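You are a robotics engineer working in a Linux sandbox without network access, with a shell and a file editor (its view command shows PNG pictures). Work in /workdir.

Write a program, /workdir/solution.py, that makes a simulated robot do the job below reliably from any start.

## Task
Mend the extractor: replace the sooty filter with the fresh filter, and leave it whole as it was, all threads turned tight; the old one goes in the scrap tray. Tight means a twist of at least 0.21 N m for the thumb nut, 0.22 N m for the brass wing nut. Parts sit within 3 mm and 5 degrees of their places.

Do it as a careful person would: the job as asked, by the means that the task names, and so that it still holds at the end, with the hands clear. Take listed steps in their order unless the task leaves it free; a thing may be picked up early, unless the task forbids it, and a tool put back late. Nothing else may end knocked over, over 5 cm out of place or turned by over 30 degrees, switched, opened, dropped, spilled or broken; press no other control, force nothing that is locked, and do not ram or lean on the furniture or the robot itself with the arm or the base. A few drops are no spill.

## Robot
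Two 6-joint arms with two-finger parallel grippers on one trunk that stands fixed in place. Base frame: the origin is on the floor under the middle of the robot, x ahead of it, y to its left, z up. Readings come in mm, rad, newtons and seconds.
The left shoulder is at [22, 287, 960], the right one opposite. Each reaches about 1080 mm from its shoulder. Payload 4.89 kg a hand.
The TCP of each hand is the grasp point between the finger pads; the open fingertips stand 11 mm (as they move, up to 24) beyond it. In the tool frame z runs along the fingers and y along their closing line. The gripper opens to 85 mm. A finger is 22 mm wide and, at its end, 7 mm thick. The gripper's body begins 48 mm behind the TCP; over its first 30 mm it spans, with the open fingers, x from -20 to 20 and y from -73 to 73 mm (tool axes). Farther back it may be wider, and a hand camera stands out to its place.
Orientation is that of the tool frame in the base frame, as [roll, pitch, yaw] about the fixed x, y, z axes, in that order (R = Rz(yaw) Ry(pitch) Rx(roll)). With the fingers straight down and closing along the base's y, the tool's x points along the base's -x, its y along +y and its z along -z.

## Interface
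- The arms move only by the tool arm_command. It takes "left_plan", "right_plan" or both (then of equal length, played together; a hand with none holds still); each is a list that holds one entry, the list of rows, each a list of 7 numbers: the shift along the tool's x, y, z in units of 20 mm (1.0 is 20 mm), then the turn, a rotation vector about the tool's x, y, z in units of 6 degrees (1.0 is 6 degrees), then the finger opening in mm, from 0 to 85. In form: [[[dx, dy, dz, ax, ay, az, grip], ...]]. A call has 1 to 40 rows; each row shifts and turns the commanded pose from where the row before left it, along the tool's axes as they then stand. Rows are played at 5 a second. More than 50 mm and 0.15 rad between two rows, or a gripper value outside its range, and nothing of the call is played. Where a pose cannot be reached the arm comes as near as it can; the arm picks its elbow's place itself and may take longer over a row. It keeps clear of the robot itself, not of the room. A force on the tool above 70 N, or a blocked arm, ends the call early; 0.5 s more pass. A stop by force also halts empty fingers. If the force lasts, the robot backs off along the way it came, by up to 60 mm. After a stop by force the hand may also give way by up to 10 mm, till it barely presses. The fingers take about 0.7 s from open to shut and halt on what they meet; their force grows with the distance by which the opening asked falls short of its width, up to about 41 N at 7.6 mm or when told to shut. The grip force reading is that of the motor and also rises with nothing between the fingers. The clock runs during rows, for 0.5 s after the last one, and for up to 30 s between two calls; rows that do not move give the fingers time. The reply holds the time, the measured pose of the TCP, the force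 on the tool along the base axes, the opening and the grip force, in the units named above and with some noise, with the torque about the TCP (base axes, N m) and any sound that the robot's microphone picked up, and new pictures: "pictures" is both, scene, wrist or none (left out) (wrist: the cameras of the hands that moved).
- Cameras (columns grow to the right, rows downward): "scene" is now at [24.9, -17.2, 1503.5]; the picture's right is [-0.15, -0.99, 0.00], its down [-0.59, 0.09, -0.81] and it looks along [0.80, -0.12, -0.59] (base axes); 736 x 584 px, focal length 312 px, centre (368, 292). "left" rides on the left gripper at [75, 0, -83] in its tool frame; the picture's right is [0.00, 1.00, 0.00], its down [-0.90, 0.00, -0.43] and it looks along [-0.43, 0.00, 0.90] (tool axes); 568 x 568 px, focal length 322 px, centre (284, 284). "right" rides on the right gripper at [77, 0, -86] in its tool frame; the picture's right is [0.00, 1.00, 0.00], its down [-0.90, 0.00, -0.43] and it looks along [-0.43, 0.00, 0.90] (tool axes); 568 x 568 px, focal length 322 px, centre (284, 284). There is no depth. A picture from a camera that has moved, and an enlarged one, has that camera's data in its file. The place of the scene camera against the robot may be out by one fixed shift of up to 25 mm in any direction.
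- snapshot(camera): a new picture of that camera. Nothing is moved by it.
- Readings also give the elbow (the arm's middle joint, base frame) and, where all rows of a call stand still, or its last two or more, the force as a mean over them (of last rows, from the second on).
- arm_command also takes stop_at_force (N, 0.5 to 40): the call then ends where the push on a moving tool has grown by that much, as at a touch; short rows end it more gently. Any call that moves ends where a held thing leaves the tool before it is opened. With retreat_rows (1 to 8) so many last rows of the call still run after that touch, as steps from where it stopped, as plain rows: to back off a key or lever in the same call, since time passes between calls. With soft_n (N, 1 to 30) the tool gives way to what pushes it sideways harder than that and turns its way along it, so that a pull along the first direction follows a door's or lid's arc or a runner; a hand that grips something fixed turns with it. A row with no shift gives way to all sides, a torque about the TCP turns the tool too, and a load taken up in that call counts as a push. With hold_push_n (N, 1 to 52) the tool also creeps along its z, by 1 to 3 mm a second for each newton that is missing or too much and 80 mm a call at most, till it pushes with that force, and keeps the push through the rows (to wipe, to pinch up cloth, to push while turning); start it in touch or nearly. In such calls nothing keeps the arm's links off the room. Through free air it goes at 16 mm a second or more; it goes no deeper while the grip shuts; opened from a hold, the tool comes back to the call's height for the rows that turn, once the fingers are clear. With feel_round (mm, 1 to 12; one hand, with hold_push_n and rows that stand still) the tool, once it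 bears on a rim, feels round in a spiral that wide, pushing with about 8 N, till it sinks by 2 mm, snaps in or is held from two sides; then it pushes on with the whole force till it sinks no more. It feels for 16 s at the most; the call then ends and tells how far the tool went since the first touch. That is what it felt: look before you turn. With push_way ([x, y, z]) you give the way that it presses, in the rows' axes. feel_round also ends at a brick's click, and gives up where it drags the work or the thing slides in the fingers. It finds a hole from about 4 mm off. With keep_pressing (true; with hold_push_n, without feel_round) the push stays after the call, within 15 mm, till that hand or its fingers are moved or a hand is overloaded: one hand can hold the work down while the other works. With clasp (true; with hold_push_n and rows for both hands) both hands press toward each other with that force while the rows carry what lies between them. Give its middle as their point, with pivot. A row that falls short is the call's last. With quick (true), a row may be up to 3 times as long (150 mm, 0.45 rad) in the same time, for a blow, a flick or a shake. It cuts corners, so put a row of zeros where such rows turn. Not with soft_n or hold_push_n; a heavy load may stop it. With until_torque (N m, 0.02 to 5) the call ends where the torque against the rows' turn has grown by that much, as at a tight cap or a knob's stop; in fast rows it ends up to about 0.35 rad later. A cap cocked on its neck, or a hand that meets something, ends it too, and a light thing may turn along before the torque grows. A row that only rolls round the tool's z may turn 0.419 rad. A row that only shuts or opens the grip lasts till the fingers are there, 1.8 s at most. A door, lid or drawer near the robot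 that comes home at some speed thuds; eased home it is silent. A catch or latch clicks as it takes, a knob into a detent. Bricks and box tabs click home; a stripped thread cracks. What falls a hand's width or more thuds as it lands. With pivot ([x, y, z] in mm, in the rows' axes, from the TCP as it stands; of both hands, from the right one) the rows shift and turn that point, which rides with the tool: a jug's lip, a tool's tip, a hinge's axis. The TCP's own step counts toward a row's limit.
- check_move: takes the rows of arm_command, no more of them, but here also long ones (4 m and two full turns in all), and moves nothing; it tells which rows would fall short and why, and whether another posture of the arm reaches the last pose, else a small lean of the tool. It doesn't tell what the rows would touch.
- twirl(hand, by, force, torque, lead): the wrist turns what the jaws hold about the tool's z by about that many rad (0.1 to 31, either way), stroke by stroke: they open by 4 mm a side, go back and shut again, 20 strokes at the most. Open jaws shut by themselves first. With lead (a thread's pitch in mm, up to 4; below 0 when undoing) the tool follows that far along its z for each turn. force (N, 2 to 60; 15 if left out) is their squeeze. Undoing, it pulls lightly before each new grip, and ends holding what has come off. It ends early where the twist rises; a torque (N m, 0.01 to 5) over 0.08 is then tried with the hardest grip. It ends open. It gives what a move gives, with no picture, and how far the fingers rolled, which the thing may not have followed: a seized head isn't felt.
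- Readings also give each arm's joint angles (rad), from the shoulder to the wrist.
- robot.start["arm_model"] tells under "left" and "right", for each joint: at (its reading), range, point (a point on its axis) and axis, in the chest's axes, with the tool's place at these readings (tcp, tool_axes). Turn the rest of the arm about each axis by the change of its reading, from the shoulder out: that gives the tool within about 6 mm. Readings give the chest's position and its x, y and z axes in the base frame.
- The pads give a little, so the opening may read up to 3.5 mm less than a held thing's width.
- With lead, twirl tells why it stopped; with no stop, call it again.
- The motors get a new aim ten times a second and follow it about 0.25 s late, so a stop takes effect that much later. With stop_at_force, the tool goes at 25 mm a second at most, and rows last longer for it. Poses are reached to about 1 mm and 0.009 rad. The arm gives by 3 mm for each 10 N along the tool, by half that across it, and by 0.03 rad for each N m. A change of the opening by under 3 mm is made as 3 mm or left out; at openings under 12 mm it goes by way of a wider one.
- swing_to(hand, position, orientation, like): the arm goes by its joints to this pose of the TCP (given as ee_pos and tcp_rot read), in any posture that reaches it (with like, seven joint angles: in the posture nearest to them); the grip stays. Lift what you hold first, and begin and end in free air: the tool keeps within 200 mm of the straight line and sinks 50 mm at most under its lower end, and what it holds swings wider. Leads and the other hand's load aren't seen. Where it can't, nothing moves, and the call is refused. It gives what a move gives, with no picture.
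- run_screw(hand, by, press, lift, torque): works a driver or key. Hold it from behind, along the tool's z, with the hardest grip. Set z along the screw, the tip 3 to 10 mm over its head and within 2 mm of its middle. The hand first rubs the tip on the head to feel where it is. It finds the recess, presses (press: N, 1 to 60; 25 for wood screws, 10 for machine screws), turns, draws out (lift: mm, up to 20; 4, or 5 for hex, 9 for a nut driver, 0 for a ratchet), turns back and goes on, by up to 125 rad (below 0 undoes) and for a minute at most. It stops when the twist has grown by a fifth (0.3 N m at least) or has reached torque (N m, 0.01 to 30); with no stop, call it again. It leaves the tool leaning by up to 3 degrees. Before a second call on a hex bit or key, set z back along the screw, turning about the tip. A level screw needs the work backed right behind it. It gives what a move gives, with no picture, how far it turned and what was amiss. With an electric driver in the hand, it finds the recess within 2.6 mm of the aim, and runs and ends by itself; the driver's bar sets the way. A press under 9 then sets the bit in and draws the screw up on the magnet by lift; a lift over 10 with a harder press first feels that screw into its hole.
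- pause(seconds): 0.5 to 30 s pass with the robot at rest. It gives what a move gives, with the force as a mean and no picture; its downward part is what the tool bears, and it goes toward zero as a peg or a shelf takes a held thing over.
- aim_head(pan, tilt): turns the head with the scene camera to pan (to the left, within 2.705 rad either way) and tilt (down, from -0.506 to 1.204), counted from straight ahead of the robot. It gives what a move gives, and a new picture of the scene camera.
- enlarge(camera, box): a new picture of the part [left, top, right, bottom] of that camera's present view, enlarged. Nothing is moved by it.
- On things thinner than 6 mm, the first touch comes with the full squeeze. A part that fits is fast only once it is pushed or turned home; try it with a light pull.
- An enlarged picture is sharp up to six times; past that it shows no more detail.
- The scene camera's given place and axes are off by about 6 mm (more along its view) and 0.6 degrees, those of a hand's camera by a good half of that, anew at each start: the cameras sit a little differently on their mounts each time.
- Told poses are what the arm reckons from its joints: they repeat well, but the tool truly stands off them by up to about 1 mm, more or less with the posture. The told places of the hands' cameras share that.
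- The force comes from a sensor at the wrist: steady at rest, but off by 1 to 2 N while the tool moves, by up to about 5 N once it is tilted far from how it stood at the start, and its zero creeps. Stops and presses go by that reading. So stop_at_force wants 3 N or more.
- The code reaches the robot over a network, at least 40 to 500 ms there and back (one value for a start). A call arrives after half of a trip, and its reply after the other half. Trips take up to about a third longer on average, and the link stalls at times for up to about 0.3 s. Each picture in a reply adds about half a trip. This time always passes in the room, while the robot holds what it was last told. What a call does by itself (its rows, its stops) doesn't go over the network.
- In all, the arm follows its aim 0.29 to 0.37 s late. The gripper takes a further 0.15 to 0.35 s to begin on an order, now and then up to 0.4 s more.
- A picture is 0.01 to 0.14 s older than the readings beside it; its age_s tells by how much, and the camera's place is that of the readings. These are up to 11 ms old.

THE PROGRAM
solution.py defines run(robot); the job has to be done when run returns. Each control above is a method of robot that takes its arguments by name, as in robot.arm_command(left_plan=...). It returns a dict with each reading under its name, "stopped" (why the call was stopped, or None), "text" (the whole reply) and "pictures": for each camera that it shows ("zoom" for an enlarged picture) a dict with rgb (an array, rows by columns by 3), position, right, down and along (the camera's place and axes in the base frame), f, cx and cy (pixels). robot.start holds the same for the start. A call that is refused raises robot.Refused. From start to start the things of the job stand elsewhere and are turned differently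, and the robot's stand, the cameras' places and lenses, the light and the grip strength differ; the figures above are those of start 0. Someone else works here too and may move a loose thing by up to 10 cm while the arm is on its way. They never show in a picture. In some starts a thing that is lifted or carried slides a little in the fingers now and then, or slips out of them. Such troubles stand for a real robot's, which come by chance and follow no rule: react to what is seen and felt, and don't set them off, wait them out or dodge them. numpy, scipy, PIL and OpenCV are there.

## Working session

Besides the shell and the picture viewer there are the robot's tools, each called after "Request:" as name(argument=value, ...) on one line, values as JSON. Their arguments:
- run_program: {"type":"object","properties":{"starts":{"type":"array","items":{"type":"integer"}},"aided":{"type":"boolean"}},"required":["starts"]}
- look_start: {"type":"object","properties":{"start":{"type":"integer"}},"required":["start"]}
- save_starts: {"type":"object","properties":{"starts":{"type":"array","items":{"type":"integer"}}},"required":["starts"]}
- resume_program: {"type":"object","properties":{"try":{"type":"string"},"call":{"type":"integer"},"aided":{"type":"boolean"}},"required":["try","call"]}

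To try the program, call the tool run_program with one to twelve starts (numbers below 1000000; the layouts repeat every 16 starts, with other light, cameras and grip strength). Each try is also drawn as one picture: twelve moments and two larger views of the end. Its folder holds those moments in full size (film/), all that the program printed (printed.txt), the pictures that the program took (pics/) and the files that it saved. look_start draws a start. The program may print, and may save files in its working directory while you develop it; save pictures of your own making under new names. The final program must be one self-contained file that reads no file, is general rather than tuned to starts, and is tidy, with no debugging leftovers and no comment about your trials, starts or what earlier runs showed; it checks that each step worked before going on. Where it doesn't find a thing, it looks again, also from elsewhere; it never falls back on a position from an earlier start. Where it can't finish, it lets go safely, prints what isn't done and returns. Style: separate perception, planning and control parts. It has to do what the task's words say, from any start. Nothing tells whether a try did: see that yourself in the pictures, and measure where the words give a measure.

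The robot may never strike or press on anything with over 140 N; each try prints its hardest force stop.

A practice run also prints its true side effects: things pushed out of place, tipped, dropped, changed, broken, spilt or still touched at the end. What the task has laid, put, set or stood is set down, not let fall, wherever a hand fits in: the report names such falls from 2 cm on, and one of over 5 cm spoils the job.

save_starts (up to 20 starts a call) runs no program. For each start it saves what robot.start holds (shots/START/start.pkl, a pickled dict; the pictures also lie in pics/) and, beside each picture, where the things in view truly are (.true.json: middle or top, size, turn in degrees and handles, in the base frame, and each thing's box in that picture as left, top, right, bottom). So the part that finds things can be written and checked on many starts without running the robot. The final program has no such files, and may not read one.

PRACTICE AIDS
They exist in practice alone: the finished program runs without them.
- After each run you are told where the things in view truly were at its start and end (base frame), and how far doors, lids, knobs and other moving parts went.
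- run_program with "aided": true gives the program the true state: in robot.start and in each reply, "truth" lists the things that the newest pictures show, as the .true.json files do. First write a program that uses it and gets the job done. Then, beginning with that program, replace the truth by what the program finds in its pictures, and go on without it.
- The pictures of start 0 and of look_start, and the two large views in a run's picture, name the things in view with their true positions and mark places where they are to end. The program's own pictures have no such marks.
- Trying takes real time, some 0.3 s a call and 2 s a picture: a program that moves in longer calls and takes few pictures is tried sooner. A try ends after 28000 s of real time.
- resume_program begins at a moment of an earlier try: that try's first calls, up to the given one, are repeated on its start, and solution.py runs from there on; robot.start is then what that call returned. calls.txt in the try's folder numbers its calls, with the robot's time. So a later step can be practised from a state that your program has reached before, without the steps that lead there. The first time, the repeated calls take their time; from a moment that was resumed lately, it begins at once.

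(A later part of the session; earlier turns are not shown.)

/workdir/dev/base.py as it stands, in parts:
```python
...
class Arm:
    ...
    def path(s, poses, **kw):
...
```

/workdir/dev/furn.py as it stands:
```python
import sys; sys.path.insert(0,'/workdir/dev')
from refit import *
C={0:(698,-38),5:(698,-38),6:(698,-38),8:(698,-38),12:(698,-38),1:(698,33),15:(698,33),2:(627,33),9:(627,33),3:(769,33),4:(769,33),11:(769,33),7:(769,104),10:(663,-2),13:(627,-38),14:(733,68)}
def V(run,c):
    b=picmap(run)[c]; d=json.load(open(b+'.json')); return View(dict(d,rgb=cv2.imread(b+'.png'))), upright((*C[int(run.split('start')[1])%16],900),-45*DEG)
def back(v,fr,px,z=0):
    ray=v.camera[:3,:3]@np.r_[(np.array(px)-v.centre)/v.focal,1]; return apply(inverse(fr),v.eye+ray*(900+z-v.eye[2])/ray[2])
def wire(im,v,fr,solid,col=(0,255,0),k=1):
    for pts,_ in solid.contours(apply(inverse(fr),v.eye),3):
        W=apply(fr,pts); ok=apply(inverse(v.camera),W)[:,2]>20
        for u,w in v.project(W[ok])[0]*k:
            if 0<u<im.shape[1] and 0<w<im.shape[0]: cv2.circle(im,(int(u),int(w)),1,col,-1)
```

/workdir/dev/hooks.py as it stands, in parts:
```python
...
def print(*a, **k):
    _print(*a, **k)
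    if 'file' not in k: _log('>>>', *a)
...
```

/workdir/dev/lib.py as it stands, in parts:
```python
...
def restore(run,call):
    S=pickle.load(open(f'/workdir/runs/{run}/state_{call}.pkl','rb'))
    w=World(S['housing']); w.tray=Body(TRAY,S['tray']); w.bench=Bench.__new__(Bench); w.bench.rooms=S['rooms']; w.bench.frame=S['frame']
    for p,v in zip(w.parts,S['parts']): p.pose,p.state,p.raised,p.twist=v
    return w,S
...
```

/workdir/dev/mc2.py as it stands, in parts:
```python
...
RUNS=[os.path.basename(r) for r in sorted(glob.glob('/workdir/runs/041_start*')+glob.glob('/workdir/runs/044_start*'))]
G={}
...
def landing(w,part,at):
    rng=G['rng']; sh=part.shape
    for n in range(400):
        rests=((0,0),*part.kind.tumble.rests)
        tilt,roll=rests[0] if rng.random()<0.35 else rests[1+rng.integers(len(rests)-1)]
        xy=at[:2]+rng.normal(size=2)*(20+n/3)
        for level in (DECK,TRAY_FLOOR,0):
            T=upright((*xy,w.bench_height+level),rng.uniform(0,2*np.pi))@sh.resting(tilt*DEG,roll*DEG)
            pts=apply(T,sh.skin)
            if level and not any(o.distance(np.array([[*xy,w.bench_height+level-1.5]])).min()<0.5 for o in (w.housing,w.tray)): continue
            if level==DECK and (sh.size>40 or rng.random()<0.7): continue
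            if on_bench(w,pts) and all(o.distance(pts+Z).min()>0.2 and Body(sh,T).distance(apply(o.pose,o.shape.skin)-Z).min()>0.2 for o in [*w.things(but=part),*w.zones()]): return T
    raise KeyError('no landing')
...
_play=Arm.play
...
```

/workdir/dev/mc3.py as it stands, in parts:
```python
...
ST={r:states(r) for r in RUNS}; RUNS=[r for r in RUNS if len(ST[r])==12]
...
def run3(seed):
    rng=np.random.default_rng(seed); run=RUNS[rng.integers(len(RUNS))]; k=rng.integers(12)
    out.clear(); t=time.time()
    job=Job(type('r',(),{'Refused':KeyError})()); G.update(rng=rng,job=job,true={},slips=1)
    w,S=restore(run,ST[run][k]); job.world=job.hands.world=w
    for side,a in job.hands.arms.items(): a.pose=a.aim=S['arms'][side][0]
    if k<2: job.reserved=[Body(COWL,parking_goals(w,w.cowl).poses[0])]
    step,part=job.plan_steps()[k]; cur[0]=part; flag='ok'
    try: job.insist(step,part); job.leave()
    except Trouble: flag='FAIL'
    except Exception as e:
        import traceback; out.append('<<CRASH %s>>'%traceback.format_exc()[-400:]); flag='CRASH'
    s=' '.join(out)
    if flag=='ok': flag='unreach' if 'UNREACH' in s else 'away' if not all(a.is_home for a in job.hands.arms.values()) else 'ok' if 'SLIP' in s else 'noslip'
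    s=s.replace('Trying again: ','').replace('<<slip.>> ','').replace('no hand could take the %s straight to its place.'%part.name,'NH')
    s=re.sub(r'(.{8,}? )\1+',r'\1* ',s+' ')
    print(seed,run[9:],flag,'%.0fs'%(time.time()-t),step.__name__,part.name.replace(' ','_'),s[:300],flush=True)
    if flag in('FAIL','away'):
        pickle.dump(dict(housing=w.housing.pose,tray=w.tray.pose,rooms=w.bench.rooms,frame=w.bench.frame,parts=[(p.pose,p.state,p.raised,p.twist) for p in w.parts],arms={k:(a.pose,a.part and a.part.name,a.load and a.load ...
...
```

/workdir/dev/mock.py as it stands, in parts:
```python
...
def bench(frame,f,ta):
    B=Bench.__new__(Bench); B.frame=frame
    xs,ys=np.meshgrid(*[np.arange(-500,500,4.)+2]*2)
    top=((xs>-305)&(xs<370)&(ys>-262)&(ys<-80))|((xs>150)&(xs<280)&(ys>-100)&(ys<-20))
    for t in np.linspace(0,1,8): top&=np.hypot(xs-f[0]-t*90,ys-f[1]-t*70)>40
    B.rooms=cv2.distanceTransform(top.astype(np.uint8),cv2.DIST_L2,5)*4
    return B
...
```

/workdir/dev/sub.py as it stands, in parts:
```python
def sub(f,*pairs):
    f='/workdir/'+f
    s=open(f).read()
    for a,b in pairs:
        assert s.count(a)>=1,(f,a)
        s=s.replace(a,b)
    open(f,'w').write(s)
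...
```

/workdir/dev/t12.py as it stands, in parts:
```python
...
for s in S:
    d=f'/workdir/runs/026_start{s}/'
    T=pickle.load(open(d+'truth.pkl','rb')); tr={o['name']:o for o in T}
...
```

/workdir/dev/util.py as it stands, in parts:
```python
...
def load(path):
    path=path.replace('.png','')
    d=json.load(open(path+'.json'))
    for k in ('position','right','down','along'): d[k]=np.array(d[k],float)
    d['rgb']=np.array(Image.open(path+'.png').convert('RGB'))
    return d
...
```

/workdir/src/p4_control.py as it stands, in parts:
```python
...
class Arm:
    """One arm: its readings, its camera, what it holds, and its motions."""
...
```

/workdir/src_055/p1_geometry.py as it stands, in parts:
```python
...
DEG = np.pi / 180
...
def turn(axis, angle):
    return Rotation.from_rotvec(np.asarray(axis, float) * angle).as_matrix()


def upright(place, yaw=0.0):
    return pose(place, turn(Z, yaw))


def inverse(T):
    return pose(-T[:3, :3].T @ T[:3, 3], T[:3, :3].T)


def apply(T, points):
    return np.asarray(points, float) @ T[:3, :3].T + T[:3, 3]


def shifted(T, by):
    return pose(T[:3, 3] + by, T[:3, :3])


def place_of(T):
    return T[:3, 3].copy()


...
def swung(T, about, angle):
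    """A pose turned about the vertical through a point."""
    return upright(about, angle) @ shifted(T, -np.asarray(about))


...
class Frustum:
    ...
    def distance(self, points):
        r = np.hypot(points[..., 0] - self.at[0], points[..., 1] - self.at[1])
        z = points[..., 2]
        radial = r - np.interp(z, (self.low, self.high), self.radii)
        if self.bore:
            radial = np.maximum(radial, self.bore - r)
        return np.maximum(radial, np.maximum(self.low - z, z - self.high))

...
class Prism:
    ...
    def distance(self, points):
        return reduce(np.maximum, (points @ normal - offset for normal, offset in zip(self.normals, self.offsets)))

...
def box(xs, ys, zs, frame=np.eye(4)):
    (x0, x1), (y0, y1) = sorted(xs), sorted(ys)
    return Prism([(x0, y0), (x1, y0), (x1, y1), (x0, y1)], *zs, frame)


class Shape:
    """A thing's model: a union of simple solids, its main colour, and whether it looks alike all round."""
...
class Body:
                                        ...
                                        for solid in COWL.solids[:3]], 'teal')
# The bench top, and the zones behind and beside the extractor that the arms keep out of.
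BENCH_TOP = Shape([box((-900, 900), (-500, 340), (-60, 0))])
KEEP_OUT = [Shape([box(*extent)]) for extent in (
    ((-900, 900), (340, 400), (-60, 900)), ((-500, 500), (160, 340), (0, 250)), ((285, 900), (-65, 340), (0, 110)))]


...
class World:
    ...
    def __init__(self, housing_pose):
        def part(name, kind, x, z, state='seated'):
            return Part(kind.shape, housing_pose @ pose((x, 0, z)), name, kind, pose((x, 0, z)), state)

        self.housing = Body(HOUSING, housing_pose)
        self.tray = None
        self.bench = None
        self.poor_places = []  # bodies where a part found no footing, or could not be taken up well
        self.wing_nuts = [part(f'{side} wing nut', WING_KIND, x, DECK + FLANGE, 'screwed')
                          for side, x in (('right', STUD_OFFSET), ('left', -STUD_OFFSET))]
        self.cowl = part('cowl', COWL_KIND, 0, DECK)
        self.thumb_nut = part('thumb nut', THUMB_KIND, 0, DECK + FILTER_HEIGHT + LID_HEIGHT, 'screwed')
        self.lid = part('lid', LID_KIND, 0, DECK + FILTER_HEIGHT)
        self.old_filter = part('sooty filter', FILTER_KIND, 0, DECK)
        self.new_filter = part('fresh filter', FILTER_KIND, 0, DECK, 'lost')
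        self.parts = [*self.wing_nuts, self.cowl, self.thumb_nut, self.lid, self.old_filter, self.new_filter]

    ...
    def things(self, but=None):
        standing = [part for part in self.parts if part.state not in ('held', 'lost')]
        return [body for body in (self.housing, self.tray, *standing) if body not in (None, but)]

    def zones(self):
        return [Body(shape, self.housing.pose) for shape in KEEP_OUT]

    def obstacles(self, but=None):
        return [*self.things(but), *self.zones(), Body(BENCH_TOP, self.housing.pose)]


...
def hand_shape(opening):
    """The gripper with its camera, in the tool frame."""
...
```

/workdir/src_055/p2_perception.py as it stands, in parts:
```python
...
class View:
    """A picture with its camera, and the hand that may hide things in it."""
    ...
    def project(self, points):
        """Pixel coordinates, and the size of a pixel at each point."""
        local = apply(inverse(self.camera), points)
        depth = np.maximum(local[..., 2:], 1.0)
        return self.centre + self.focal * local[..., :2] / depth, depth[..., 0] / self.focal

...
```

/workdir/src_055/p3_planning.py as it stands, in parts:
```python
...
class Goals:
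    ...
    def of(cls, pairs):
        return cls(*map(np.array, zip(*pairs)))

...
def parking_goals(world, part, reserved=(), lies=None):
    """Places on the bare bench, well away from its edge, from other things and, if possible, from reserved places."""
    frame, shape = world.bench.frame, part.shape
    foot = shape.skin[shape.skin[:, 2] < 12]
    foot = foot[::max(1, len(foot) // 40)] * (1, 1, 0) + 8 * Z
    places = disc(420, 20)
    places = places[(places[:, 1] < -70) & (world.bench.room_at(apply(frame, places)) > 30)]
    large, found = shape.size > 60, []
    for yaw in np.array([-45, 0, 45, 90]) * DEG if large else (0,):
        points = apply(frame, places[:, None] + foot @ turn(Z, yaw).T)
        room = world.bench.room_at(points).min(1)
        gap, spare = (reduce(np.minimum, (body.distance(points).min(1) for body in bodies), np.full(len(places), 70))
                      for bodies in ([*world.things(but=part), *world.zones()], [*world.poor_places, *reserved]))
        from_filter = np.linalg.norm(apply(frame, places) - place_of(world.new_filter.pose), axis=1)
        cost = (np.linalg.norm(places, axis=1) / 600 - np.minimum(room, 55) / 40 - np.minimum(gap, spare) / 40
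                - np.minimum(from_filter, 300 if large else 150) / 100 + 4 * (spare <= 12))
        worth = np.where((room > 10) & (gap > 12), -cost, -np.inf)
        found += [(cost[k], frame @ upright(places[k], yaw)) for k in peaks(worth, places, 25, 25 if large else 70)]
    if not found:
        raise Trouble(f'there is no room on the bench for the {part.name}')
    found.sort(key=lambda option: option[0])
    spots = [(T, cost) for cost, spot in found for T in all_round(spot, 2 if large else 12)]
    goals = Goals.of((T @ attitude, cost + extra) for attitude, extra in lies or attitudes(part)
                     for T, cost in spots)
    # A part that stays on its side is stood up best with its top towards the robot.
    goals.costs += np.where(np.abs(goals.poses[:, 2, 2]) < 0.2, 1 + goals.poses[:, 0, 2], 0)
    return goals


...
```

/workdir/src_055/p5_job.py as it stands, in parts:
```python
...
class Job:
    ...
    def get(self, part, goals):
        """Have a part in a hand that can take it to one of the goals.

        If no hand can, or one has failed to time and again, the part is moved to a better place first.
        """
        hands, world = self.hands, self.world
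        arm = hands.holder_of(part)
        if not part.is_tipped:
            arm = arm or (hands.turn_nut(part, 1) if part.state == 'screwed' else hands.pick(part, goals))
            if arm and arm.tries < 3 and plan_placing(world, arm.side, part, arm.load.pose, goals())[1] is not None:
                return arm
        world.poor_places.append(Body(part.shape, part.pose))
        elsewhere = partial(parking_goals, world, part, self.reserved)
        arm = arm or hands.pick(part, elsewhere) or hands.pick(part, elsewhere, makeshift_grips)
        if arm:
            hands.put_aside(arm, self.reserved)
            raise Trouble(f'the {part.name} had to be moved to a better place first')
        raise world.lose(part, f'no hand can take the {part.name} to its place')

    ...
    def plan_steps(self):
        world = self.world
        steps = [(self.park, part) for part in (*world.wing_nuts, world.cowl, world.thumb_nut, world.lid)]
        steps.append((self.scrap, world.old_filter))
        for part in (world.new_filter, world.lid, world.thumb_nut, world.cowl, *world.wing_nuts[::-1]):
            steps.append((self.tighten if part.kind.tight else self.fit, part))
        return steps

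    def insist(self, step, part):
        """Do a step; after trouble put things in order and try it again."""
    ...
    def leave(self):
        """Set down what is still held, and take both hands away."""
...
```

```bash
cd /workdir/dev; cat > /tmp/e1.py <<'EOF'
import sys; sys.path.insert(0,'/workdir/dev')
from sub import *
sub('src/p1_geometry.py',
("""# The bench top, and the zones behind and beside the extractor that the arms keep out of.
BENCH_TOP = Shape([box((-900, 900), (-500, 340), (-60, 0))])
KEEP_OUT = [Shape([box(*extent)]) for extent in (
    ((-900, 900), (340, 400), (-60, 900)), ((-500, 500), (160, 340), (0, 250)), ((285, 900), (-65, 340), (0, 110)))]
""","""# The bench top, and the zones behind and beside the extractor that the arms keep out of: by a wide margin,
# unless a part has to be fetched from there.
BENCH_TOP = Shape([box((-900, 900), (-500, 340), (-60, 0))])
ZONES_BEHIND = [Shape([box((-900, 900), (340, 400), (-60, 900))]), Shape([box((-500, 500), (160, 340), (0, 250))])]
WIDE_ZONES = [*ZONES_BEHIND, Shape([box((285, 900), (-65, 340), (0, 110))])]
NARROW_ZONES = [*ZONES_BEHIND, Shape([box((287, 900), (-5, 340), (0, 110)), box((287, 900), (-18, 0), (0, 4))])]
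"""),
("""        self.bench = None
        self.poor""","""        self.bench = None
        self.keep_out = WIDE_ZONES
        self.poor"""),
("""    def zones(self):
        return [Body(shape, self.housing.pose) for shape in KEEP_OUT]
""","""    def zones(self, shapes):
        return [Body(shape, self.bench.frame if self.bench else self.housing.pose) for shape in shapes]
"""),
("*self.zones(), Body(BENCH_TOP","*self.zones(self.keep_out), Body(BENCH_TOP"))
sub('src/p3_planning.py',
("""    large, found = shape.size > 60, []
""","""    large, found = shape.size > 60, []
    in_the_way = [*world.things(but=part), *world.zones(WIDE_ZONES)]
"""),
("""for bodies in ([*world.things(but=part), *world.zones()], [*world.poor_places, *reserved]))""",
"""for bodies in (in_the_way, [*world.poor_places, *reserved]))"""))
sub('src/p5_job.py',
("""                return arm
        world.poor_places""","""                return arm
        if not arm and world.keep_out is WIDE_ZONES:
            world.keep_out = NARROW_ZONES
            return self.get(part, goals)
        world.poor_places"""))
sub('dev/mc2.py',("*w.zones()]","*w.zones(NARROW_ZONES)]"))
EOF
python /tmp/e1.py; grep -n "class Shape" -A60 ../src/p1_geometry.py; grep -n "class Bench" -A40 ../src/p2_perception.py; grep -n "def hunt_fallen" -A70 ../src/p2_perception.py
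```

```text
173:class Shape:
174-    """A thing's model: a union of simple solids, its main colour, and whether it looks alike all round."""
175-
176-    def __init__(self, solids, colour=None, is_round=False):
177-        self.solids, self.colour, self.is_round = solids, colour, is_round
178-
179-    def distance(self, points):
180-        """Signed distance; too small, never too large, near corners."""
181-        return reduce(np.minimum, (solid.distance(points) for solid in self.solids))
182-
183-    @cached_property
184-    def skin(self):
185-        return np.vstack(self.solid_skins)
186-
187-    @cached_property
188-    def solid_skins(self):
189-        return [solid.skin(7.0) for solid in self.solids]
190-
191-    @cached_property
192-    def middle(self):
193-        return (self.skin.min(0) + self.skin.max(0)) / 2
194-
195-    @cached_property
196-    def size(self):
197-        return np.linalg.norm(self.skin - self.middle, axis=1).max()
198-
199-    @cached_property
200-    def core(self):
201-        """Points well inside the main solid."""
202-        skin = self.solid_skins[0]
203-        skin = skin[np.linspace(0, len(skin) - 1, 40).astype(int)]
204-        return skin.mean(0) + 0.7 * (skin - skin.mean(0))
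205-
206-    def resting(self, tilt, roll=0.0):
207-        """The pose on the plane z = 0, tipped towards x, with the middle over the origin."""
208-        axes = turn(Y, tilt) @ turn(Z, roll)
209-        return pose(np.append(-(axes @ self.middle)[:2], -(self.skin @ axes[2]).min()), axes)
210-
211-
212-@dataclass(eq=False)
213-class Body:
214-    shape: Shape
215-    pose: np.ndarray
216-
217-    def distance(self, points):
218-        return self.shape.distance(apply(inverse(self.pose), points))
219-
220-    def nearness(self, coordinates, limit):
221-        """The distance, up to a limit, of many points given as arrays of x, y and z."""
222-        def within(values, skin):
223-            bounds = zip(values, skin.min(0) - limit, skin.max(0) + limit)
224-            return np.flatnonzero(reduce(np.logical_and, ((v > low) & (v < high) for v, low, high in bounds)))
225-
226-        flat = coordinates.reshape(3, -1)
227-        found = np.full(flat.shape[1], float(limit))
228-        near = within(flat, apply(self.pose, self.shape.skin))
229-        local = self.pose[:3, :3].T @ (flat[:, near] - self.pose[:3, 3:])
230-        for solid, skin in zip(self.shape.solids, self.shape.solid_skins) if len(near) else ():
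231-            nearer = within(local, skin)
232-            found[near[nearer]] = np.minimum(found[near[nearer]], solid.distance(local[:, nearer].T))
233-        return found.reshape(coordinates.shape[1:])
389:class Bench:
390-    """A map of the bare bench top around a frame that lies on it."""
391-    CELL, SPAN = 4.0, 500
392-
393-    def __init__(self, view, frame):
394-        self.frame = frame
395-        xs, ys = np.meshgrid(*[np.arange(-self.SPAN, self.SPAN, self.CELL) + self.CELL / 2] * 2)
396-        pixels = view.project(apply(frame, np.dstack([xs, ys, 0 * xs])))[0]
397-        tone = cv2.GaussianBlur(pick(view.tones.mean(2), pixels), (0, 0), 0.9)
398-        slopes = np.gradient(tone)
399-        long_edges = np.hypot(median_filter(slopes[0], (1, 41)), median_filter(slopes[1], (41, 1)))
400-        wood, near = pick(view.colours['wood'], pixels) > 0.5, np.hypot(xs, ys) < 200
401-        bare = wood & (np.hypot(*slopes) < 0.11) & (tone > np.median(tone[wood & near]) - 0.4)
402-        _, marks, stats, _ = cv2.connectedComponentsWithStats((~bare).astype(np.uint8))
403-        bare = (bare | (stats[marks, cv2.CC_STAT_AREA] < 15)) & (long_edges < 0.042)
404-        brush = cv2.getStructuringElement(cv2.MORPH_ELLIPSE, (9, 9))
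405-        _, patches = cv2.connectedComponents(cv2.morphologyEx(bare.astype(np.uint8), cv2.MORPH_OPEN, brush))
406-        top = np.isin(patches, patches[near & (patches > 0)])
407-        self.rooms = cv2.distanceTransform(top.astype(np.uint8), cv2.DIST_L2, 5) * self.CELL
408-
409-    def cells(self, points):
410-        return (apply(inverse(self.frame), points)[..., :2] + self.SPAN) / self.CELL
411-
412-    def room_at(self, points):
413-        """The distance from points to the nearest edge or thing."""
414-        return pick(self.rooms, self.cells(points))
415-
416-    def lies_under(self, points):
417-        """Whether points are well within the outline of the bench top."""
418-        rim = cv2.convexHull(cv2.findNonZero(self.rooms))
419-        return np.array([cv2.pointPolygonTest(rim, cell, True) * self.CELL > 5 for cell in self.cells(points)])
337:def hunt_fallen(camera, part, bench, others, radius):
338-    """Where and how a part lies, or leans, that has fallen on the bench, into the tray or on the extractor."""
339-    def lies(point, rest):
340-        """The poses in one rest, on whatever bears the part along the line of sight to a point."""
341-        middle = apply(rest, shape.middle)
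342-        for level in bench_height + np.array([FILTER_HEIGHT, DECK + FLANGE, DECK, TRAY_FLOOR, 0]):
343-            T = along_sight(view, shape, shifted(rest, point - middle), level + middle[2] - point[2])
344-            underneath = apply(T, shape.middle) - (middle[2] + 1.5) * Z + disc(8, 4)
345-            if level == bench_height or any(np.mean(other.distance(underneath) < 1) > 0.4 for other in others):
346-                return turnings(shape, T)
347-
348-    def closely(point, candidates, doubt, favour):
349-        sightings = [search(shape, lies(point, rest), view, 8, doubt, others) for rest in candidates]
350-        return [Sighting(seen.pose, seen.support + favour) for seen in likeliest(sightings, shape, view, others)]
351-
352-    shape, bench_height = part.shape, bench.frame[2, 3]
353-    rests = [shape.resting(tilt * DEG, roll * DEG) for tilt, roll in ((0, 0), *part.kind.tumble.rests)]
354-    leanings = [shape.resting(tilt * DEG, roll * DEG) for tilt in (22, 45, 67, 90, 112, 135, 157)
355-                for roll in ((0,) if shape.is_round else range(0, 180, 45))]
356-    place = pose((*part.middle[:2], bench_height))
357-    view = camera.view(place_of(place), radius + shape.size)
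358-    spots = [apply(T, shape.middle)
359-             for T in colour_spots(Body(shape, place), view, radius, 10 if shape.size < 60 else 4, bench)]
360-    rough = [search(shape, [T for rest in rests for T in lies(spot, rest)], view, max(12, 0.5 * shape.size),
361-                    (15, 15, 1, 0, 0, 0.1), others) for spot in spots]
362-    for sighting in likeliest(rough, shape, view, others)[:2]:
363-        point = apply(sighting.pose, shape.middle)
364-        view = camera.view(point, shape.size + 15)
365-        found = best_of(closely(point, rests[:1], STANDING, 0.05) + closely(point, rests[1:], LYING, 0))
366-        if found.support < SURE + 0.2 and any(other.distance(point) < shape.size + 10 for other in others):
367-            found = best_of([found, *closely(point, leanings, LYING, -0.1)])
368-        if found.support > SURE and bench.lies_under([apply(found.pose, shape.middle)])[0]:
369-            return found.pose
370-    return None
371-
372-
373-def look_at_load(camera, load, most_swing):
374-    """How a held part sits in the tool frame: as it was taken, or slid, swung and twisted between the pads."""
375-    def sighting(guesses, drops=(0,)):
376-        return search(shape, [shifted(T, -drop * Z) for T in guesses for drop in drops], view, 6, doubt)
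377-
378-    shape, view = load.shape, camera.view(apply(camera.arm.pose, load.middle), load.shape.size + 20)
379-    tool, doubt = view.hand.pose, (3, 3, 3, 0.02, 0.02, 0 if shape.is_round else 0.1)
380-    swings = [tool @ pose(12 * Z, turn(Y, swing)) @ pose(-12 * Z) @ load.pose
381-              for swing in np.arange(-most_swing, most_swing + DEG, 4 * DEG)]
382-    as_taken = sighting([tool @ load.pose])
383-    moved = sighting(swings + turnings(shape, tool @ load.pose, 25 * DEG), (-4, 0, 4, 8, 12))
384-    moved = best_of([moved, sighting(turnings(shape, moved.pose, 25 * DEG))])
385-    found = moved if moved.support > as_taken.support + 0.05 else as_taken
386-    return inverse(tool) @ found.pose if found.support > SURE - 0.1 else None
387-
388-
389-class Bench:
390-    """A map of the bare bench top around a frame that lies on it."""
391-    CELL, SPAN = 4.0, 500
392-
393-    def __init__(self, view, frame):
394-        self.frame = frame
395-        xs, ys = np.meshgrid(*[np.arange(-self.SPAN, self.SPAN, self.CELL) + self.CELL / 2] * 2)
396-        pixels = view.project(apply(frame, np.dstack([xs, ys, 0 * xs])))[0]
397-        tone = cv2.GaussianBlur(pick(view.tones.mean(2), pixels), (0, 0), 0.9)
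398-        slopes = np.gradient(tone)
399-        long_edges = np.hypot(median_filter(slopes[0], (1, 41)), median_filter(slopes[1], (41, 1)))
400-        wood, near = pick(view.colours['wood'], pixels) > 0.5, np.hypot(xs, ys) < 200
401-        bare = wood & (np.hypot(*slopes) < 0.11) & (tone > np.median(tone[wood & near]) - 0.4)
402-        _, marks, stats, _ = cv2.connectedComponentsWithStats((~bare).astype(np.uint8))
403-        bare = (bare | (stats[marks, cv2.CC_STAT_AREA] < 15)) & (long_edges < 0.042)
404-        brush = cv2.getStructuringElement(cv2.MORPH_ELLIPSE, (9, 9))
405-        _, patches = cv2.connectedComponents(cv2.morphologyEx(bare.astype(np.uint8), cv2.MORPH_OPEN, brush))
406-        top = np.isin(patches, patches[near & (patches > 0)])
407-        self.rooms = cv2.distanceTransform(top.astype(np.uint8), cv2.DIST_L2, 5) * self.CELL
```

```bash
cd /workdir/dev; cat > mc5.py <<'EOF'
"""A loose part has been moved by up to 100 mm"""
import sys
seeds5=eval(sys.argv[1]); near=len(sys.argv)>2; sys.argv[1:]=['[]']
from mc3 import *
import mc3, mc2
TRUE=Shape([box((292,900),(4,115),(0,90)),box((292,900),(-14,4),(0,3)),box((-311,25),(179,340),(0,240)),box((40,180),(172,340),(0,120))])
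def _look(cam,body,others,radius=10):
    who=sys._getframe(1).f_code.co_name
    if body in G['true']: return None
    return shifted(body.pose,G['rng'].normal(size=3)*(.8,.8,0))
lib.look_at=_look
def play(s,poses,opening=None,**k):
    w=G['job'].world; F=Body(TRUE,w.bench.frame)
    pts=hand_shape(round(min(85,max(s.width if s.part else (opening if opening is not None else s.opening) or 20,1)))).skin
    if s.load: pts=np.vstack([pts,apply(s.load.pose,s.load.shape.skin)])
    for T in poses[::2]+poses[-1:]:
        if np.hypot(*(place_of(T)-apply(w.bench.frame,np.array([320,30,0])))[:2])<330: G['gap']=min(G['gap'],F.distance(apply(T,pts)).min())
    return mc2._play(s,poses,opening,**k)
Arm.play=play
def run5(seed):
    rng=np.random.default_rng(seed); out.clear(); t=time.time()
    while True:
        run=RUNS[rng.integers(len(RUNS))]; k=rng.integers(6,12)
        job=Job(type('r',(),{'Refused':KeyError})()); G.update(rng=rng,job=job,true={},slips=0,gap=99)
        w,S=restore(run,ST[run][k]); job.world=job.hands.world=w
        step,part=job.plan_steps()[k]; F=Body(TRUE,w.bench.frame)
        if part.state!='loose': continue
        T=swung(shifted(part.pose,turn(Z,rng.uniform(0,7))[:,0]*rng.uniform(50,100)),place_of(part.pose),0)
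        T=swung(T,place_of(T),rng.uniform(-.5,.5)); pts=apply(T,part.shape.skin)
        ab=apply(inverse(w.housing.pose),pts)
        if ab[:,1].min()<-262 or ab[:,0].min()<-320: continue
        if near and min(z.distance(pts).min() for z in w.zones(WIDE_ZONES))>25: continue
        if all(o.distance(pts+Z).min()>10 and Body(part.shape,T).distance(apply(o.pose,o.shape.skin)).min()>10 for o in w.things(but=part)) and F.distance(pts+Z).min()>10: break
    for side,a in job.hands.arms.items(): a.pose=a.aim=S['arms'][side][0]
    G['true'][part]=T; cur[0]=part; flag='ok'
    try: job.insist(step,part); job.leave()
    except Trouble: flag='FAIL'
    except Exception as e:
        import traceback; out.append('<<CRASH %s>>'%traceback.format_exc()[-400:]); flag='CRASH'
    s=' '.join(out)
    if flag=='ok': flag='unreach' if 'UNREACH' in s else 'away' if not all(a.is_home for a in job.hands.arms.values()) else 'ok'
    s=s.replace('Trying again: ','').replace('no hand can take the %s to its place.'%part.name,'NH').replace('the %s had to be moved to a better place first.'%part.name,'MV')
    s=re.sub(r'(.{8,}? )\1+',r'\1* ',s+' ')
    print(seed,run[9:],flag,'%.0fs'%(time.time()-t),'narrow' if w.keep_out is NARROW_ZONES else 'wide','gap%.0f'%G['gap'],part.name.replace(' ','_'),s[:200],flush=True)
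for s in seeds5: run5(s)
EOF
export OMP_NUM_THREADS=1
(timeout 500 python mc5.py "range(0,60)" near > /tmp/a5.txt 2>&1 &) ; timeout 500 python mc5.py "range(1000,1120)" > /tmp/b5.txt 2>&1; cat /tmp/a5.txt | cut -c1-170; echo; awk '{print $3,$5}' /tmp/b5.txt | sort | uniq -c; grep -v " ok " /tmp/b5.txt | cut -c1-200
```

```text
0 192 ok 1s narrow gap19 thumb_nut {AT [284. -56.   9.] t0} r h195 l8  T(r W180 l-0 a140 hold67) 
1 202 ok 1s wide gap58 cowl {AT [ 245. -122.   87.] t0} r h195 l15  
2 227 ok 1s wide gap66 lid {AT [ 243. -103.    7.] t0} r h210 l15  
3 192 ok 0s wide gap15 lid {AT [259. -45.   8.] t0} r h195 l15  
4 220 ok 1s wide gap32 fresh_filter {AT [271. -75.  42.] t0} r h195 l8  
5 197 ok 1s wide gap49 cowl {AT [ 252. -114.   87.] t0} r h195 l15  
6 222 FAIL 4s narrow gap47 fresh_filter {AT [225. 156.  42.] t0} <<NH>> * {AT [225. 156.  42.] t0} 
7 223 ok 1s wide gap50 cowl {AT [ 304. -115.   86.] t0} r h209 l22  
8 222 ok 1s wide gap14 fresh_filter {AT [173. 128.  42.] t0} r h90 l-42  
9 194 ok 9s wide gap62 right_wing_nut {AT [273. -87.  10.] t0} r h261 l22  T(r W110 l15 a29 hold19) 
10 192 ok 1s narrow gap14 thumb_nut {AT [313. -52.   9.] t0} r h195 l8  T(r W180 l-0 a5 hold25) 
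11 222 FAIL 3s narrow gap47 fresh_filter {AT [253. 146.  42.] t0} <<NH>> * {AT [253. 146.  42.] t0} 
12 209 ok 1s wide gap43 lid {AT [307. -83.   7.] t0} r h210 l22  
13 215 ok 4s wide gap68 right_wing_nut {AT [293. -97.  11.] t0} r h103 l-42  T(r W58 l-63 a85 hold-0) 
14 209 ok 0s wide gap54 lid {AT [320. -93.   7.] t0} r h210 l22  
15 202 ok 1s narrow gap18 lid {AT [285. -67.   7.] t0} r h210 l-0  
16 197 ok 1s wide gap30 cowl {AT [217. -76.  87.] t0} r h195 l15  
17 198 ok 1s wide gap60 thumb_nut {AT [363. -86.   8.] t0} r h195 l22  T(r W180 l-0 a35 hold25) 
18 215 ok 4s wide gap64 right_wing_nut {AT [314. -94.  11.] t0} r h103 l-42  T(r W56 l-63 a85 hold-2) 
19 201 ok 0s wide gap10 fresh_filter {AT [253.  35.  42.] t0} r h210 l8  
20 198 ok 0s wide gap52 thumb_nut {AT [297. -84.   8.] t0} r h195 l22  T(r W180 l-0 a-10 hold37) 
21 219 ok 1s wide gap52 lid {AT [233. -91.   8.] t0} r h210 l15  
22 192 ok 1s narrow gap10 thumb_nut {AT [294. -46.   9.] t0} r h195 l15  T(r W180 l-0 a155 hold52) 
23 223 ok 1s wide gap54 cowl {AT [ 241. -122.   86.] t0} r h209 l22  
24 202 ok 1s narrow gap15 lid {AT [289. -72.   7.] t0} r h210 l-0  
25 222 ok 0s wide gap20 fresh_filter {AT [157. 124.  42.] t0} r h210 l30  
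26 223 ok 1s wide gap54 cowl {AT [ 209. -111.   86.] t0} r h209 l22  
27 202 ok 1s narrow gap24 lid {AT [314. -69.   7.] t0} r h210 l-0  
28 201 ok 0s wide gap11 fresh_filter {AT [251. -14.  42.] t0} r h210 l-0  
29 206 FAIL 4s narrow gap46 fresh_filter {AT [248. 120.  42.] t0} <<NH>> * {AT [248. 120.  42.] t0} 
30 223 ok 1s wide gap55 cowl {AT [ 227. -119.   86.] t0} r h209 l22  
31 195 ok 1s wide gap66 lid {AT [ 314. -114.    7.] t0} r h210 l15  
32 201 ok 1s wide gap53 thumb_nut {AT [279. -96.   8.] t0} r h210 l22  T(r W180 l-0 a-2 hold29) 
33 206 FAIL 3s narrow gap46 fresh_filter {AT [222. 128.  42.] t0} <<NH>> * {AT [222. 128.  42.] t0} 
34 194 ok 1s wide gap49 thumb_nut {AT [295. -78.   8.] t0} r h210 l22  T(r W180 l-0 a-2 hold29) 
35 219 ok 1s wide gap53 lid {AT [301. -93.   8.] t0} r h210 l22  
36 209 ok 0s wide gap39 lid {AT [261. -78.   7.] t0} r h210 l15  
37 206 FAIL 4s narrow gap46 fresh_filter {AT [225. 152.  42.] t0} <<NH>> * {AT [225. 152.  42.] t0} 
38 194 ok 12s narrow gap33 right_wing_nut {AT [307. -74.  10.] t0} r h332 l15  T(r W110 l15 a114 hold23) 
39 197 ok 1s wide gap26 cowl {AT [221. -71.  87.] t0} r h210 l15  
40 212 ok 1s wide gap61 lid {AT [281. -98.   8.] t0} r h210 l15  
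41 202 ok 2s wide gap57 lid {AT [318. -95.   7.] t0} r h210 l15  
42 206 ok 0s wide gap23 fresh_filter {AT [177. 119.  42.] t0} r h210 l30  
43 197 ok 1s wide gap39 cowl {AT [214. -88.  87.] t0} r h210 l15  
44 194 ok 1s wide gap30 thumb_nut {AT [280. -71.   8.] t0} r h210 l22  T(r W180 l-0 a148 hold59) 
45 206 FAIL 3s narrow gap46 fresh_filter {AT [250. 123.  42.] t0} <<NH>> * {AT [250. 123.  42.] t0} 
46 222 ok 0s wide gap39 lid {AT [246. -75.   7.] t0} r h209 l15  
47 197 ok 1s wide gap31 cowl {AT [227. -86.  87.] t0} r h210 l15  
48 223 ok 1s wide gap73 cowl {AT [ 310. -136.   86.] t0} r h209 l22  
49 223 ok 1s wide gap42 cowl {AT [ 298. -109.   86.] t0} r h209 l22  
50 223 ok 1s wide gap64 cowl {AT [ 279. -130.   86.] t0} r h209 l22  
51 202 ok 1s wide gap30 cowl {AT [229. -80.  87.] t0} r h210 l15  
52 192 ok 1s wide gap64 thumb_nut {AT [ 340. -101.    9.] t0} r h195 l15  T(r W180 l-0 a-10 hold37) 
53 192 ok 0s wide gap47 thumb_nut {AT [291. -88.   9.] t0} r h195 l22  T(r W180 l-0 a-10 hold37) 
54 215 ok 5s wide gap70 right_wing_nut {AT [ 289. -100.   11.] t0} r h103 l-42  T(r W58 l-63 a85 hold-0) 
55 220 ok 1s wide gap37 thumb_nut {AT [261. -68.  10.] t0} r h195 l22  T(r W180 l-0 a155 hold52) 
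56 194 ok 8s wide gap56 right_wing_nut {AT [302. -85.  10.] t0} r h256 l30  T(r W110 l15 a34 hold24) 
57 223 ok 1s wide gap61 cowl {AT [ 277. -128.   86.] t0} r h209 l22  
58 209 ok 1s wide gap44 lid {AT [305. -85.   7.] t0} r h210 l22  
59 205 ok 0s wide gap41 lid {AT [254. -83.   8.] t0} r h210 l15  

      1 FAIL narrow
      8 ok narrow
     76 ok wide
1022 222 FAIL 3s narrow gap47 fresh_filter {AT [253. 131.  42.] t0} <<NH>> * {AT [253. 131.  42.] t0} 
```

```bash
cd /workdir/dev; cat > /tmp/v1.py <<'EOF'
import sys; sys.path.insert(0,'/workdir/dev')
from furn import *
run='053_start510'
fr=upright((*C[510%16],900),-45*DEG)
best=[]
for j in sorted(glob.glob(f'/workdir/runs/{run}/pics/*.json')):
    if 'true' in j: continue
    d=json.load(open(j)); b=j[:-5]
    v=View(dict(d,rgb=np.zeros((10,10,3),np.uint8)))
    im=cv2.imread(b+'.png'); 
    P=apply(fr,np.array([[260,220,0.]]))
    if apply(inverse(v.camera),P)[0,2]<50: continue
    u=v.project(P)[0][0]
    if 60<u[0]<im.shape[1]-60 and 60<u[1]<im.shape[0]-60: print(os.path.basename(b),u.round(),d['f'],apply(inverse(fr),v.eye).round(),im.shape)
EOF
python /tmp/v1.py | head -50
```

```text
000_left [209. 498.] 322.0 [-364. -175.  434.] (568, 568, 3)
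000_right [350. 493.] 322.0 [-179. -443.  476.] (568, 568, 3)
000_scene [404. 251.] 341.2 [-464. -538.  602.] (584, 736, 3)
004_zoom [356. 247.] 408.3 [-464. -538.  602.] (584, 736, 3)
005_zoom [446. 208.] 1310.8 [-464. -538.  602.] (584, 736, 3)
009_zoom [369. 300.] 386.7 [-206.  -53.  420.] (568, 568, 3)
010_zoom [378. 408.] 426.3 [-206.  -53.  420.] (568, 568, 3)
011_zoom [406. 437.] 542.7 [-206.  -53.  420.] (568, 568, 3)
017_zoom [163. 282.] 392.5 [ -57. -195.  414.] (568, 568, 3)
018_zoom [154. 396.] 419.5 [ -57. -195.  414.] (568, 568, 3)
019_zoom [124. 422.] 522.6 [ -57. -195.  414.] (568, 568, 3)
023_zoom [403. 193.] 558.1 [-464. -538.  602.] (584, 736, 3)
024_zoom [401. 206.] 524.3 [-464. -538.  602.] (584, 736, 3)
026_zoom [402. 214.] 551.9 [-464. -538.  602.] (584, 736, 3)
028_zoom [245. 203.] 2371.9 [-464. -538.  602.] (584, 736, 3)
323_zoom [332. 429.] 445.0 [-110.  -64.  341.] (568, 568, 3)
326_zoom [332. 378.] 363.6 [-97. -55. 296.] (568, 568, 3)
332_zoom [410. 379.] 329.0 [ -95. -233.  273.] (568, 568, 3)
434_zoom [348. 487.] 835.2 [131. -55. 162.] (568, 568, 3)
436_zoom [356. 488.] 839.0 [136. -53. 162.] (568, 568, 3)
439_zoom [351. 433.] 672.4 [148. -31. 118.] (568, 568, 3)
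444_zoom [ 79. 246.] 539.5 [ -30. -109.  328.] (568, 568, 3)
448_zoom [145. 317.] 322.0 [ -30. -109.  216.] (568, 568, 3)
467_zoom [137. 399.] 374.8 [ -29. -101.  300.] (568, 568, 3)
596_zoom [370. 266.] 329.0 [-105.  -28.  439.] (568, 568, 3)
599_zoom [384. 315.] 330.1 [-109.  -28.  323.] (568, 568, 3)
600_zoom [405. 389.] 407.4 [-109.  -28.  323.] (568, 568, 3)
609_zoom [403. 416.] 446.1 [-125.  -35.  341.] (568, 568, 3)
621_zoom [296. 457.] 333.2 [-174.  -55.  201.] (568, 568, 3)
```

```bash
cd /workdir/dev; cat > /tmp/v2.py <<'EOF'
import sys; sys.path.insert(0,'/workdir/dev')
from furn import *
run='053_start510'
fr=upright((*C[510%16],900),-45*DEG)
ims=[]
for n in ('009_zoom','017_zoom','434_zoom','596_zoom'):
    b=f'/workdir/runs/{run}/pics/{n}'; d=json.load(open(b+'.json')); v=View(dict(d,rgb=cv2.imread(b+'.png')))
    k=1.5; im=cv2.resize(cv2.imread(b+'.png'),None,fx=k,fy=k,interpolation=cv2.INTER_CUBIC)
    for a in range(100,451,50):
        for bb in range(100,341,60):
            P=apply(fr,np.array([[a,bb,0.]]))
            if apply(inverse(v.camera),P)[0,2]<20: continue
            u=(v.project(P)[0][0]*k).astype(int); cv2.circle(im,tuple(map(int,u)),2,(0,0,255),-1)
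            if a%100==0 and bb in(160,280): cv2.putText(im,f'{a},{bb}',tuple(map(int,u)),0,0.4,(255,0,0),1)
    ims.append(im)
cv2.imwrite('/tmp/v2.png',np.vstack([np.hstack(ims[:2]),np.hstack(ims[2:])]))
EOF
python /tmp/v2.py
```

```text
(no output)
```

View /tmp/v2.png

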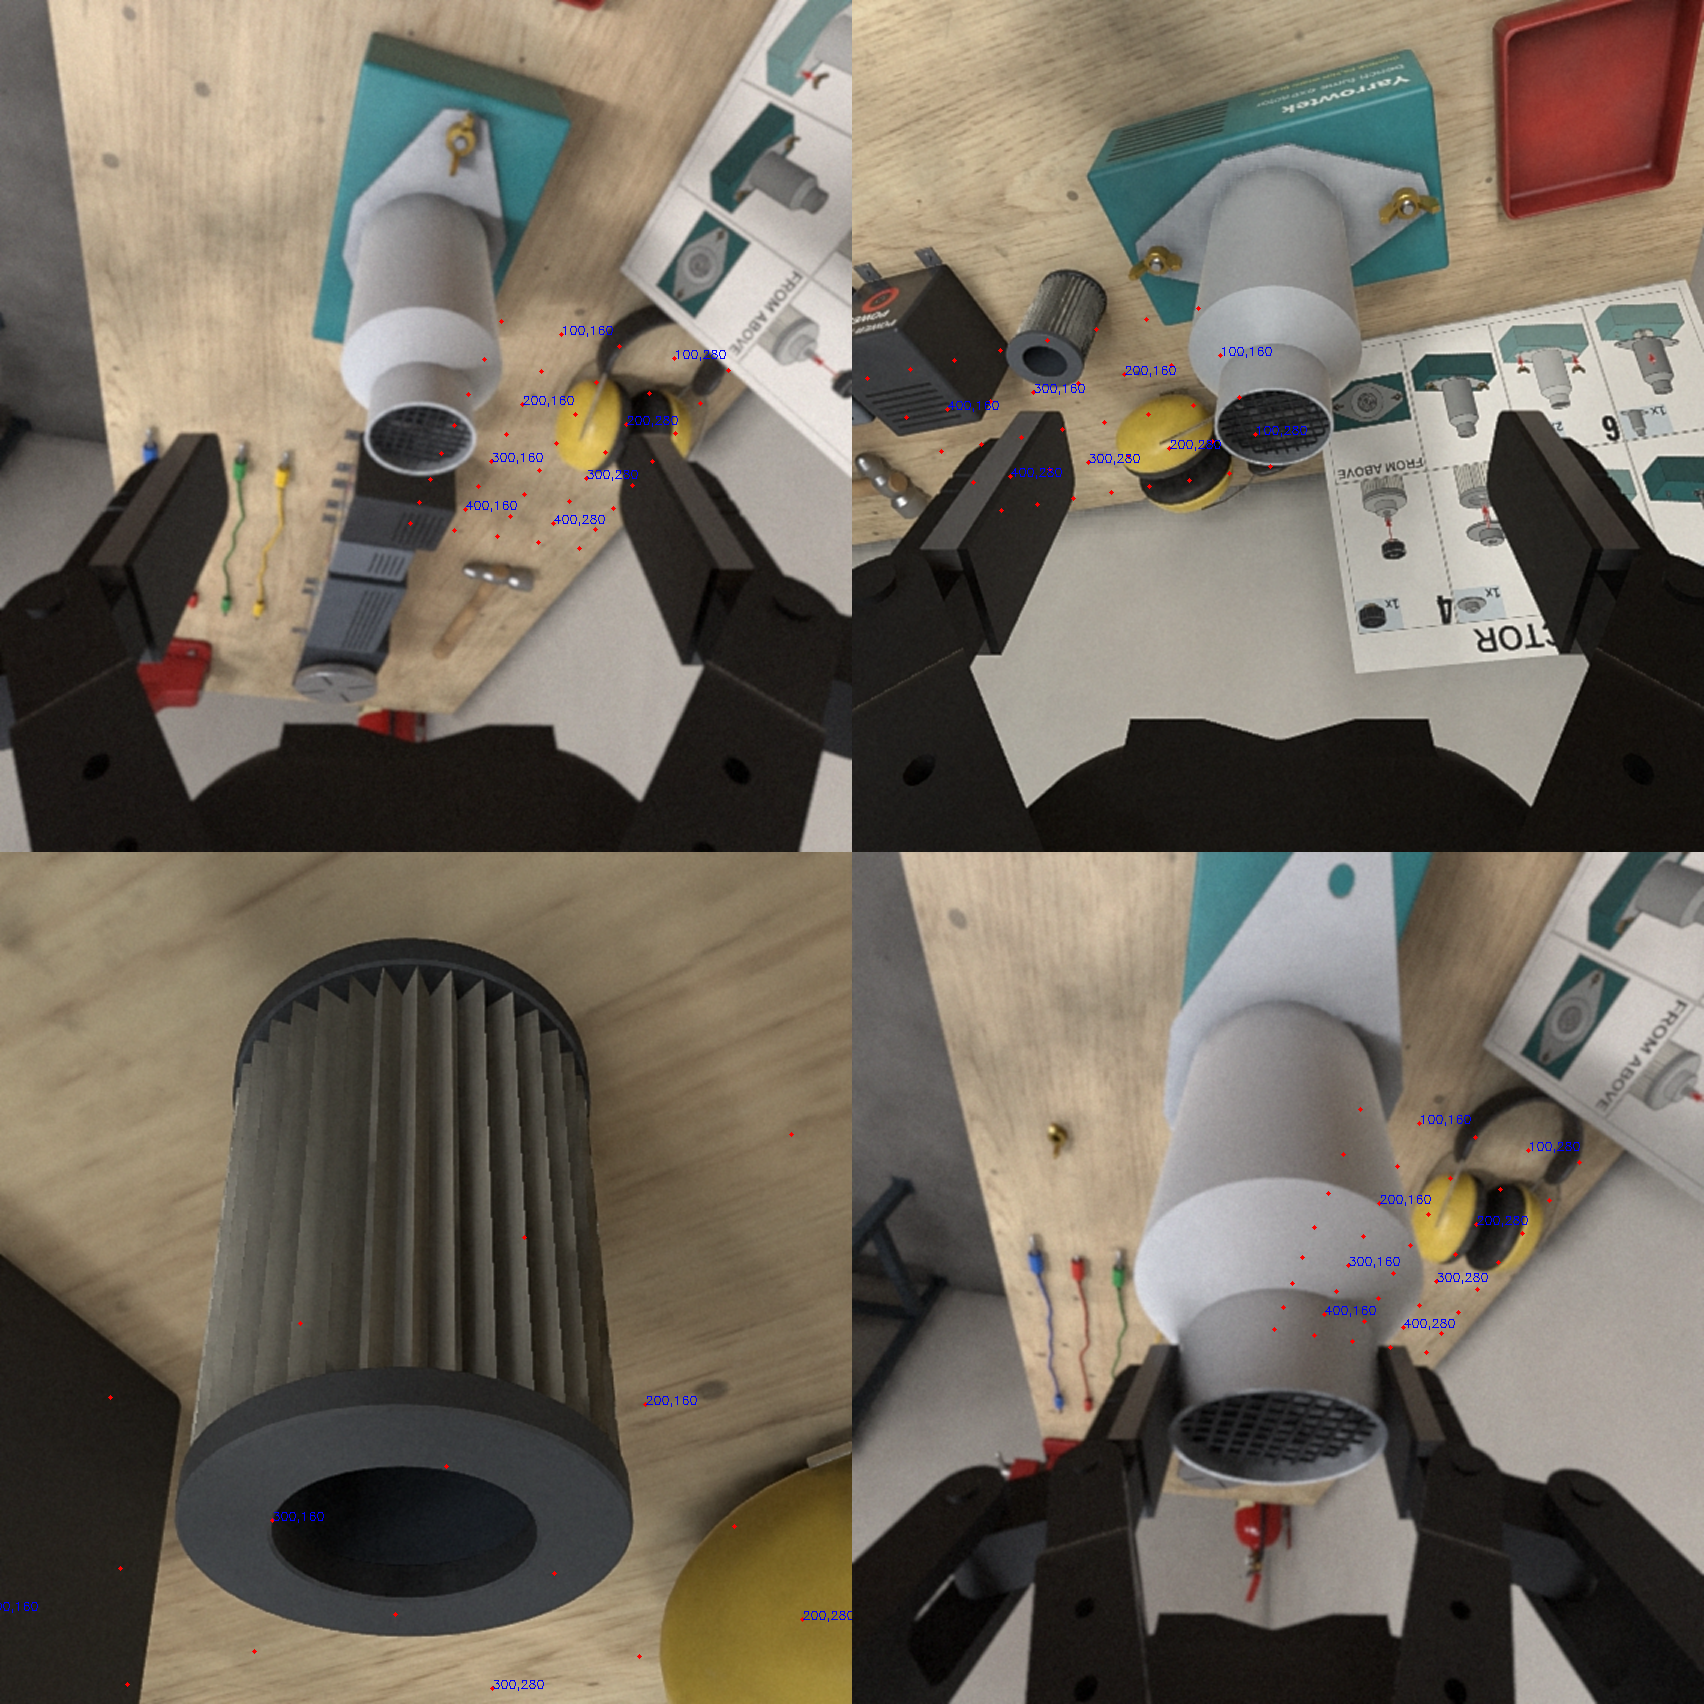

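```bash
cd /workdir/dev; cat > /tmp/v3.py <<'EOF'
import sys; sys.path.insert(0,'/workdir/dev')
from furn import *
B=[((-500,40),(165,340),(0,250)),((40,210),(165,340),(0,105)),((287,900),(-5,125),(0,100))]
def edges(e):
    import itertools
    c=np.array(list(itertools.product(*e)),float)
    for i in range(8):
        for j in range(i):
            if (c[i]!=c[j]).sum()==1: yield np.linspace(c[i],c[j],int(np.linalg.norm(c[i]-c[j])/3))
for part,(lo,tgt) in enumerate(((0,0),(1,0))):
  ims=[]
  for s in range(500,516):
    run=('053' if s<512 else '055')+f'_start{s}'; fr=upright((*C[s%16],900),-45*DEG)
    js=[j for j in sorted(glob.glob(f'/workdir/runs/{run}/pics/*.json')) if 'true' not in j and '/000_' not in j]
    cand=[]
    for j in js[:14]:
        d=json.load(open(j)); v=View(dict(d,rgb=np.zeros((10,10,3),np.uint8))); e=apply(inverse(fr),v.eye)
        if (e[2]>550)==(part==1): cand.append((d['f'] if part==0 else abs(d['f']-600),j))
    j=min(cand)[1]; d=json.load(open(j)); im=cv2.imread(j[:-5]+'.png'); v=View(dict(d,rgb=im))
    k=2; im=cv2.resize(im,None,fx=k,fy=k,interpolation=cv2.INTER_CUBIC)
    for e in B:
        for P in edges(e):
            W=apply(fr,P); W=W[apply(inverse(v.camera),W)[:,2]>30]
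            if len(W):
                for u in v.project(W)[0]*k:
                    if 0<u[0]<im.shape[1] and 0<u[1]<im.shape[0]: cv2.circle(im,(int(u[0]),int(u[1])),1,(0,0,255),-1)
    c=(v.project(apply(fr,np.array([[190,200,40.]])))[0][0]*k).astype(int); R=220 if part==0 else 200
    im=cv2.copyMakeBorder(im,R,R,R,R,0); c=np.clip(c,0,np.array(im.shape[1::-1])-2*R)
    ims.append(cv2.resize(im[c[1]:c[1]+2*R,c[0]:c[0]+2*R],(400,400)))
  cv2.imwrite(f'/tmp/v3_{part}.png',np.vstack([np.hstack(ims[i:i+4]) for i in range(0,16,4)]))
EOF
python /tmp/v3.py
```

```text
(no output)
```

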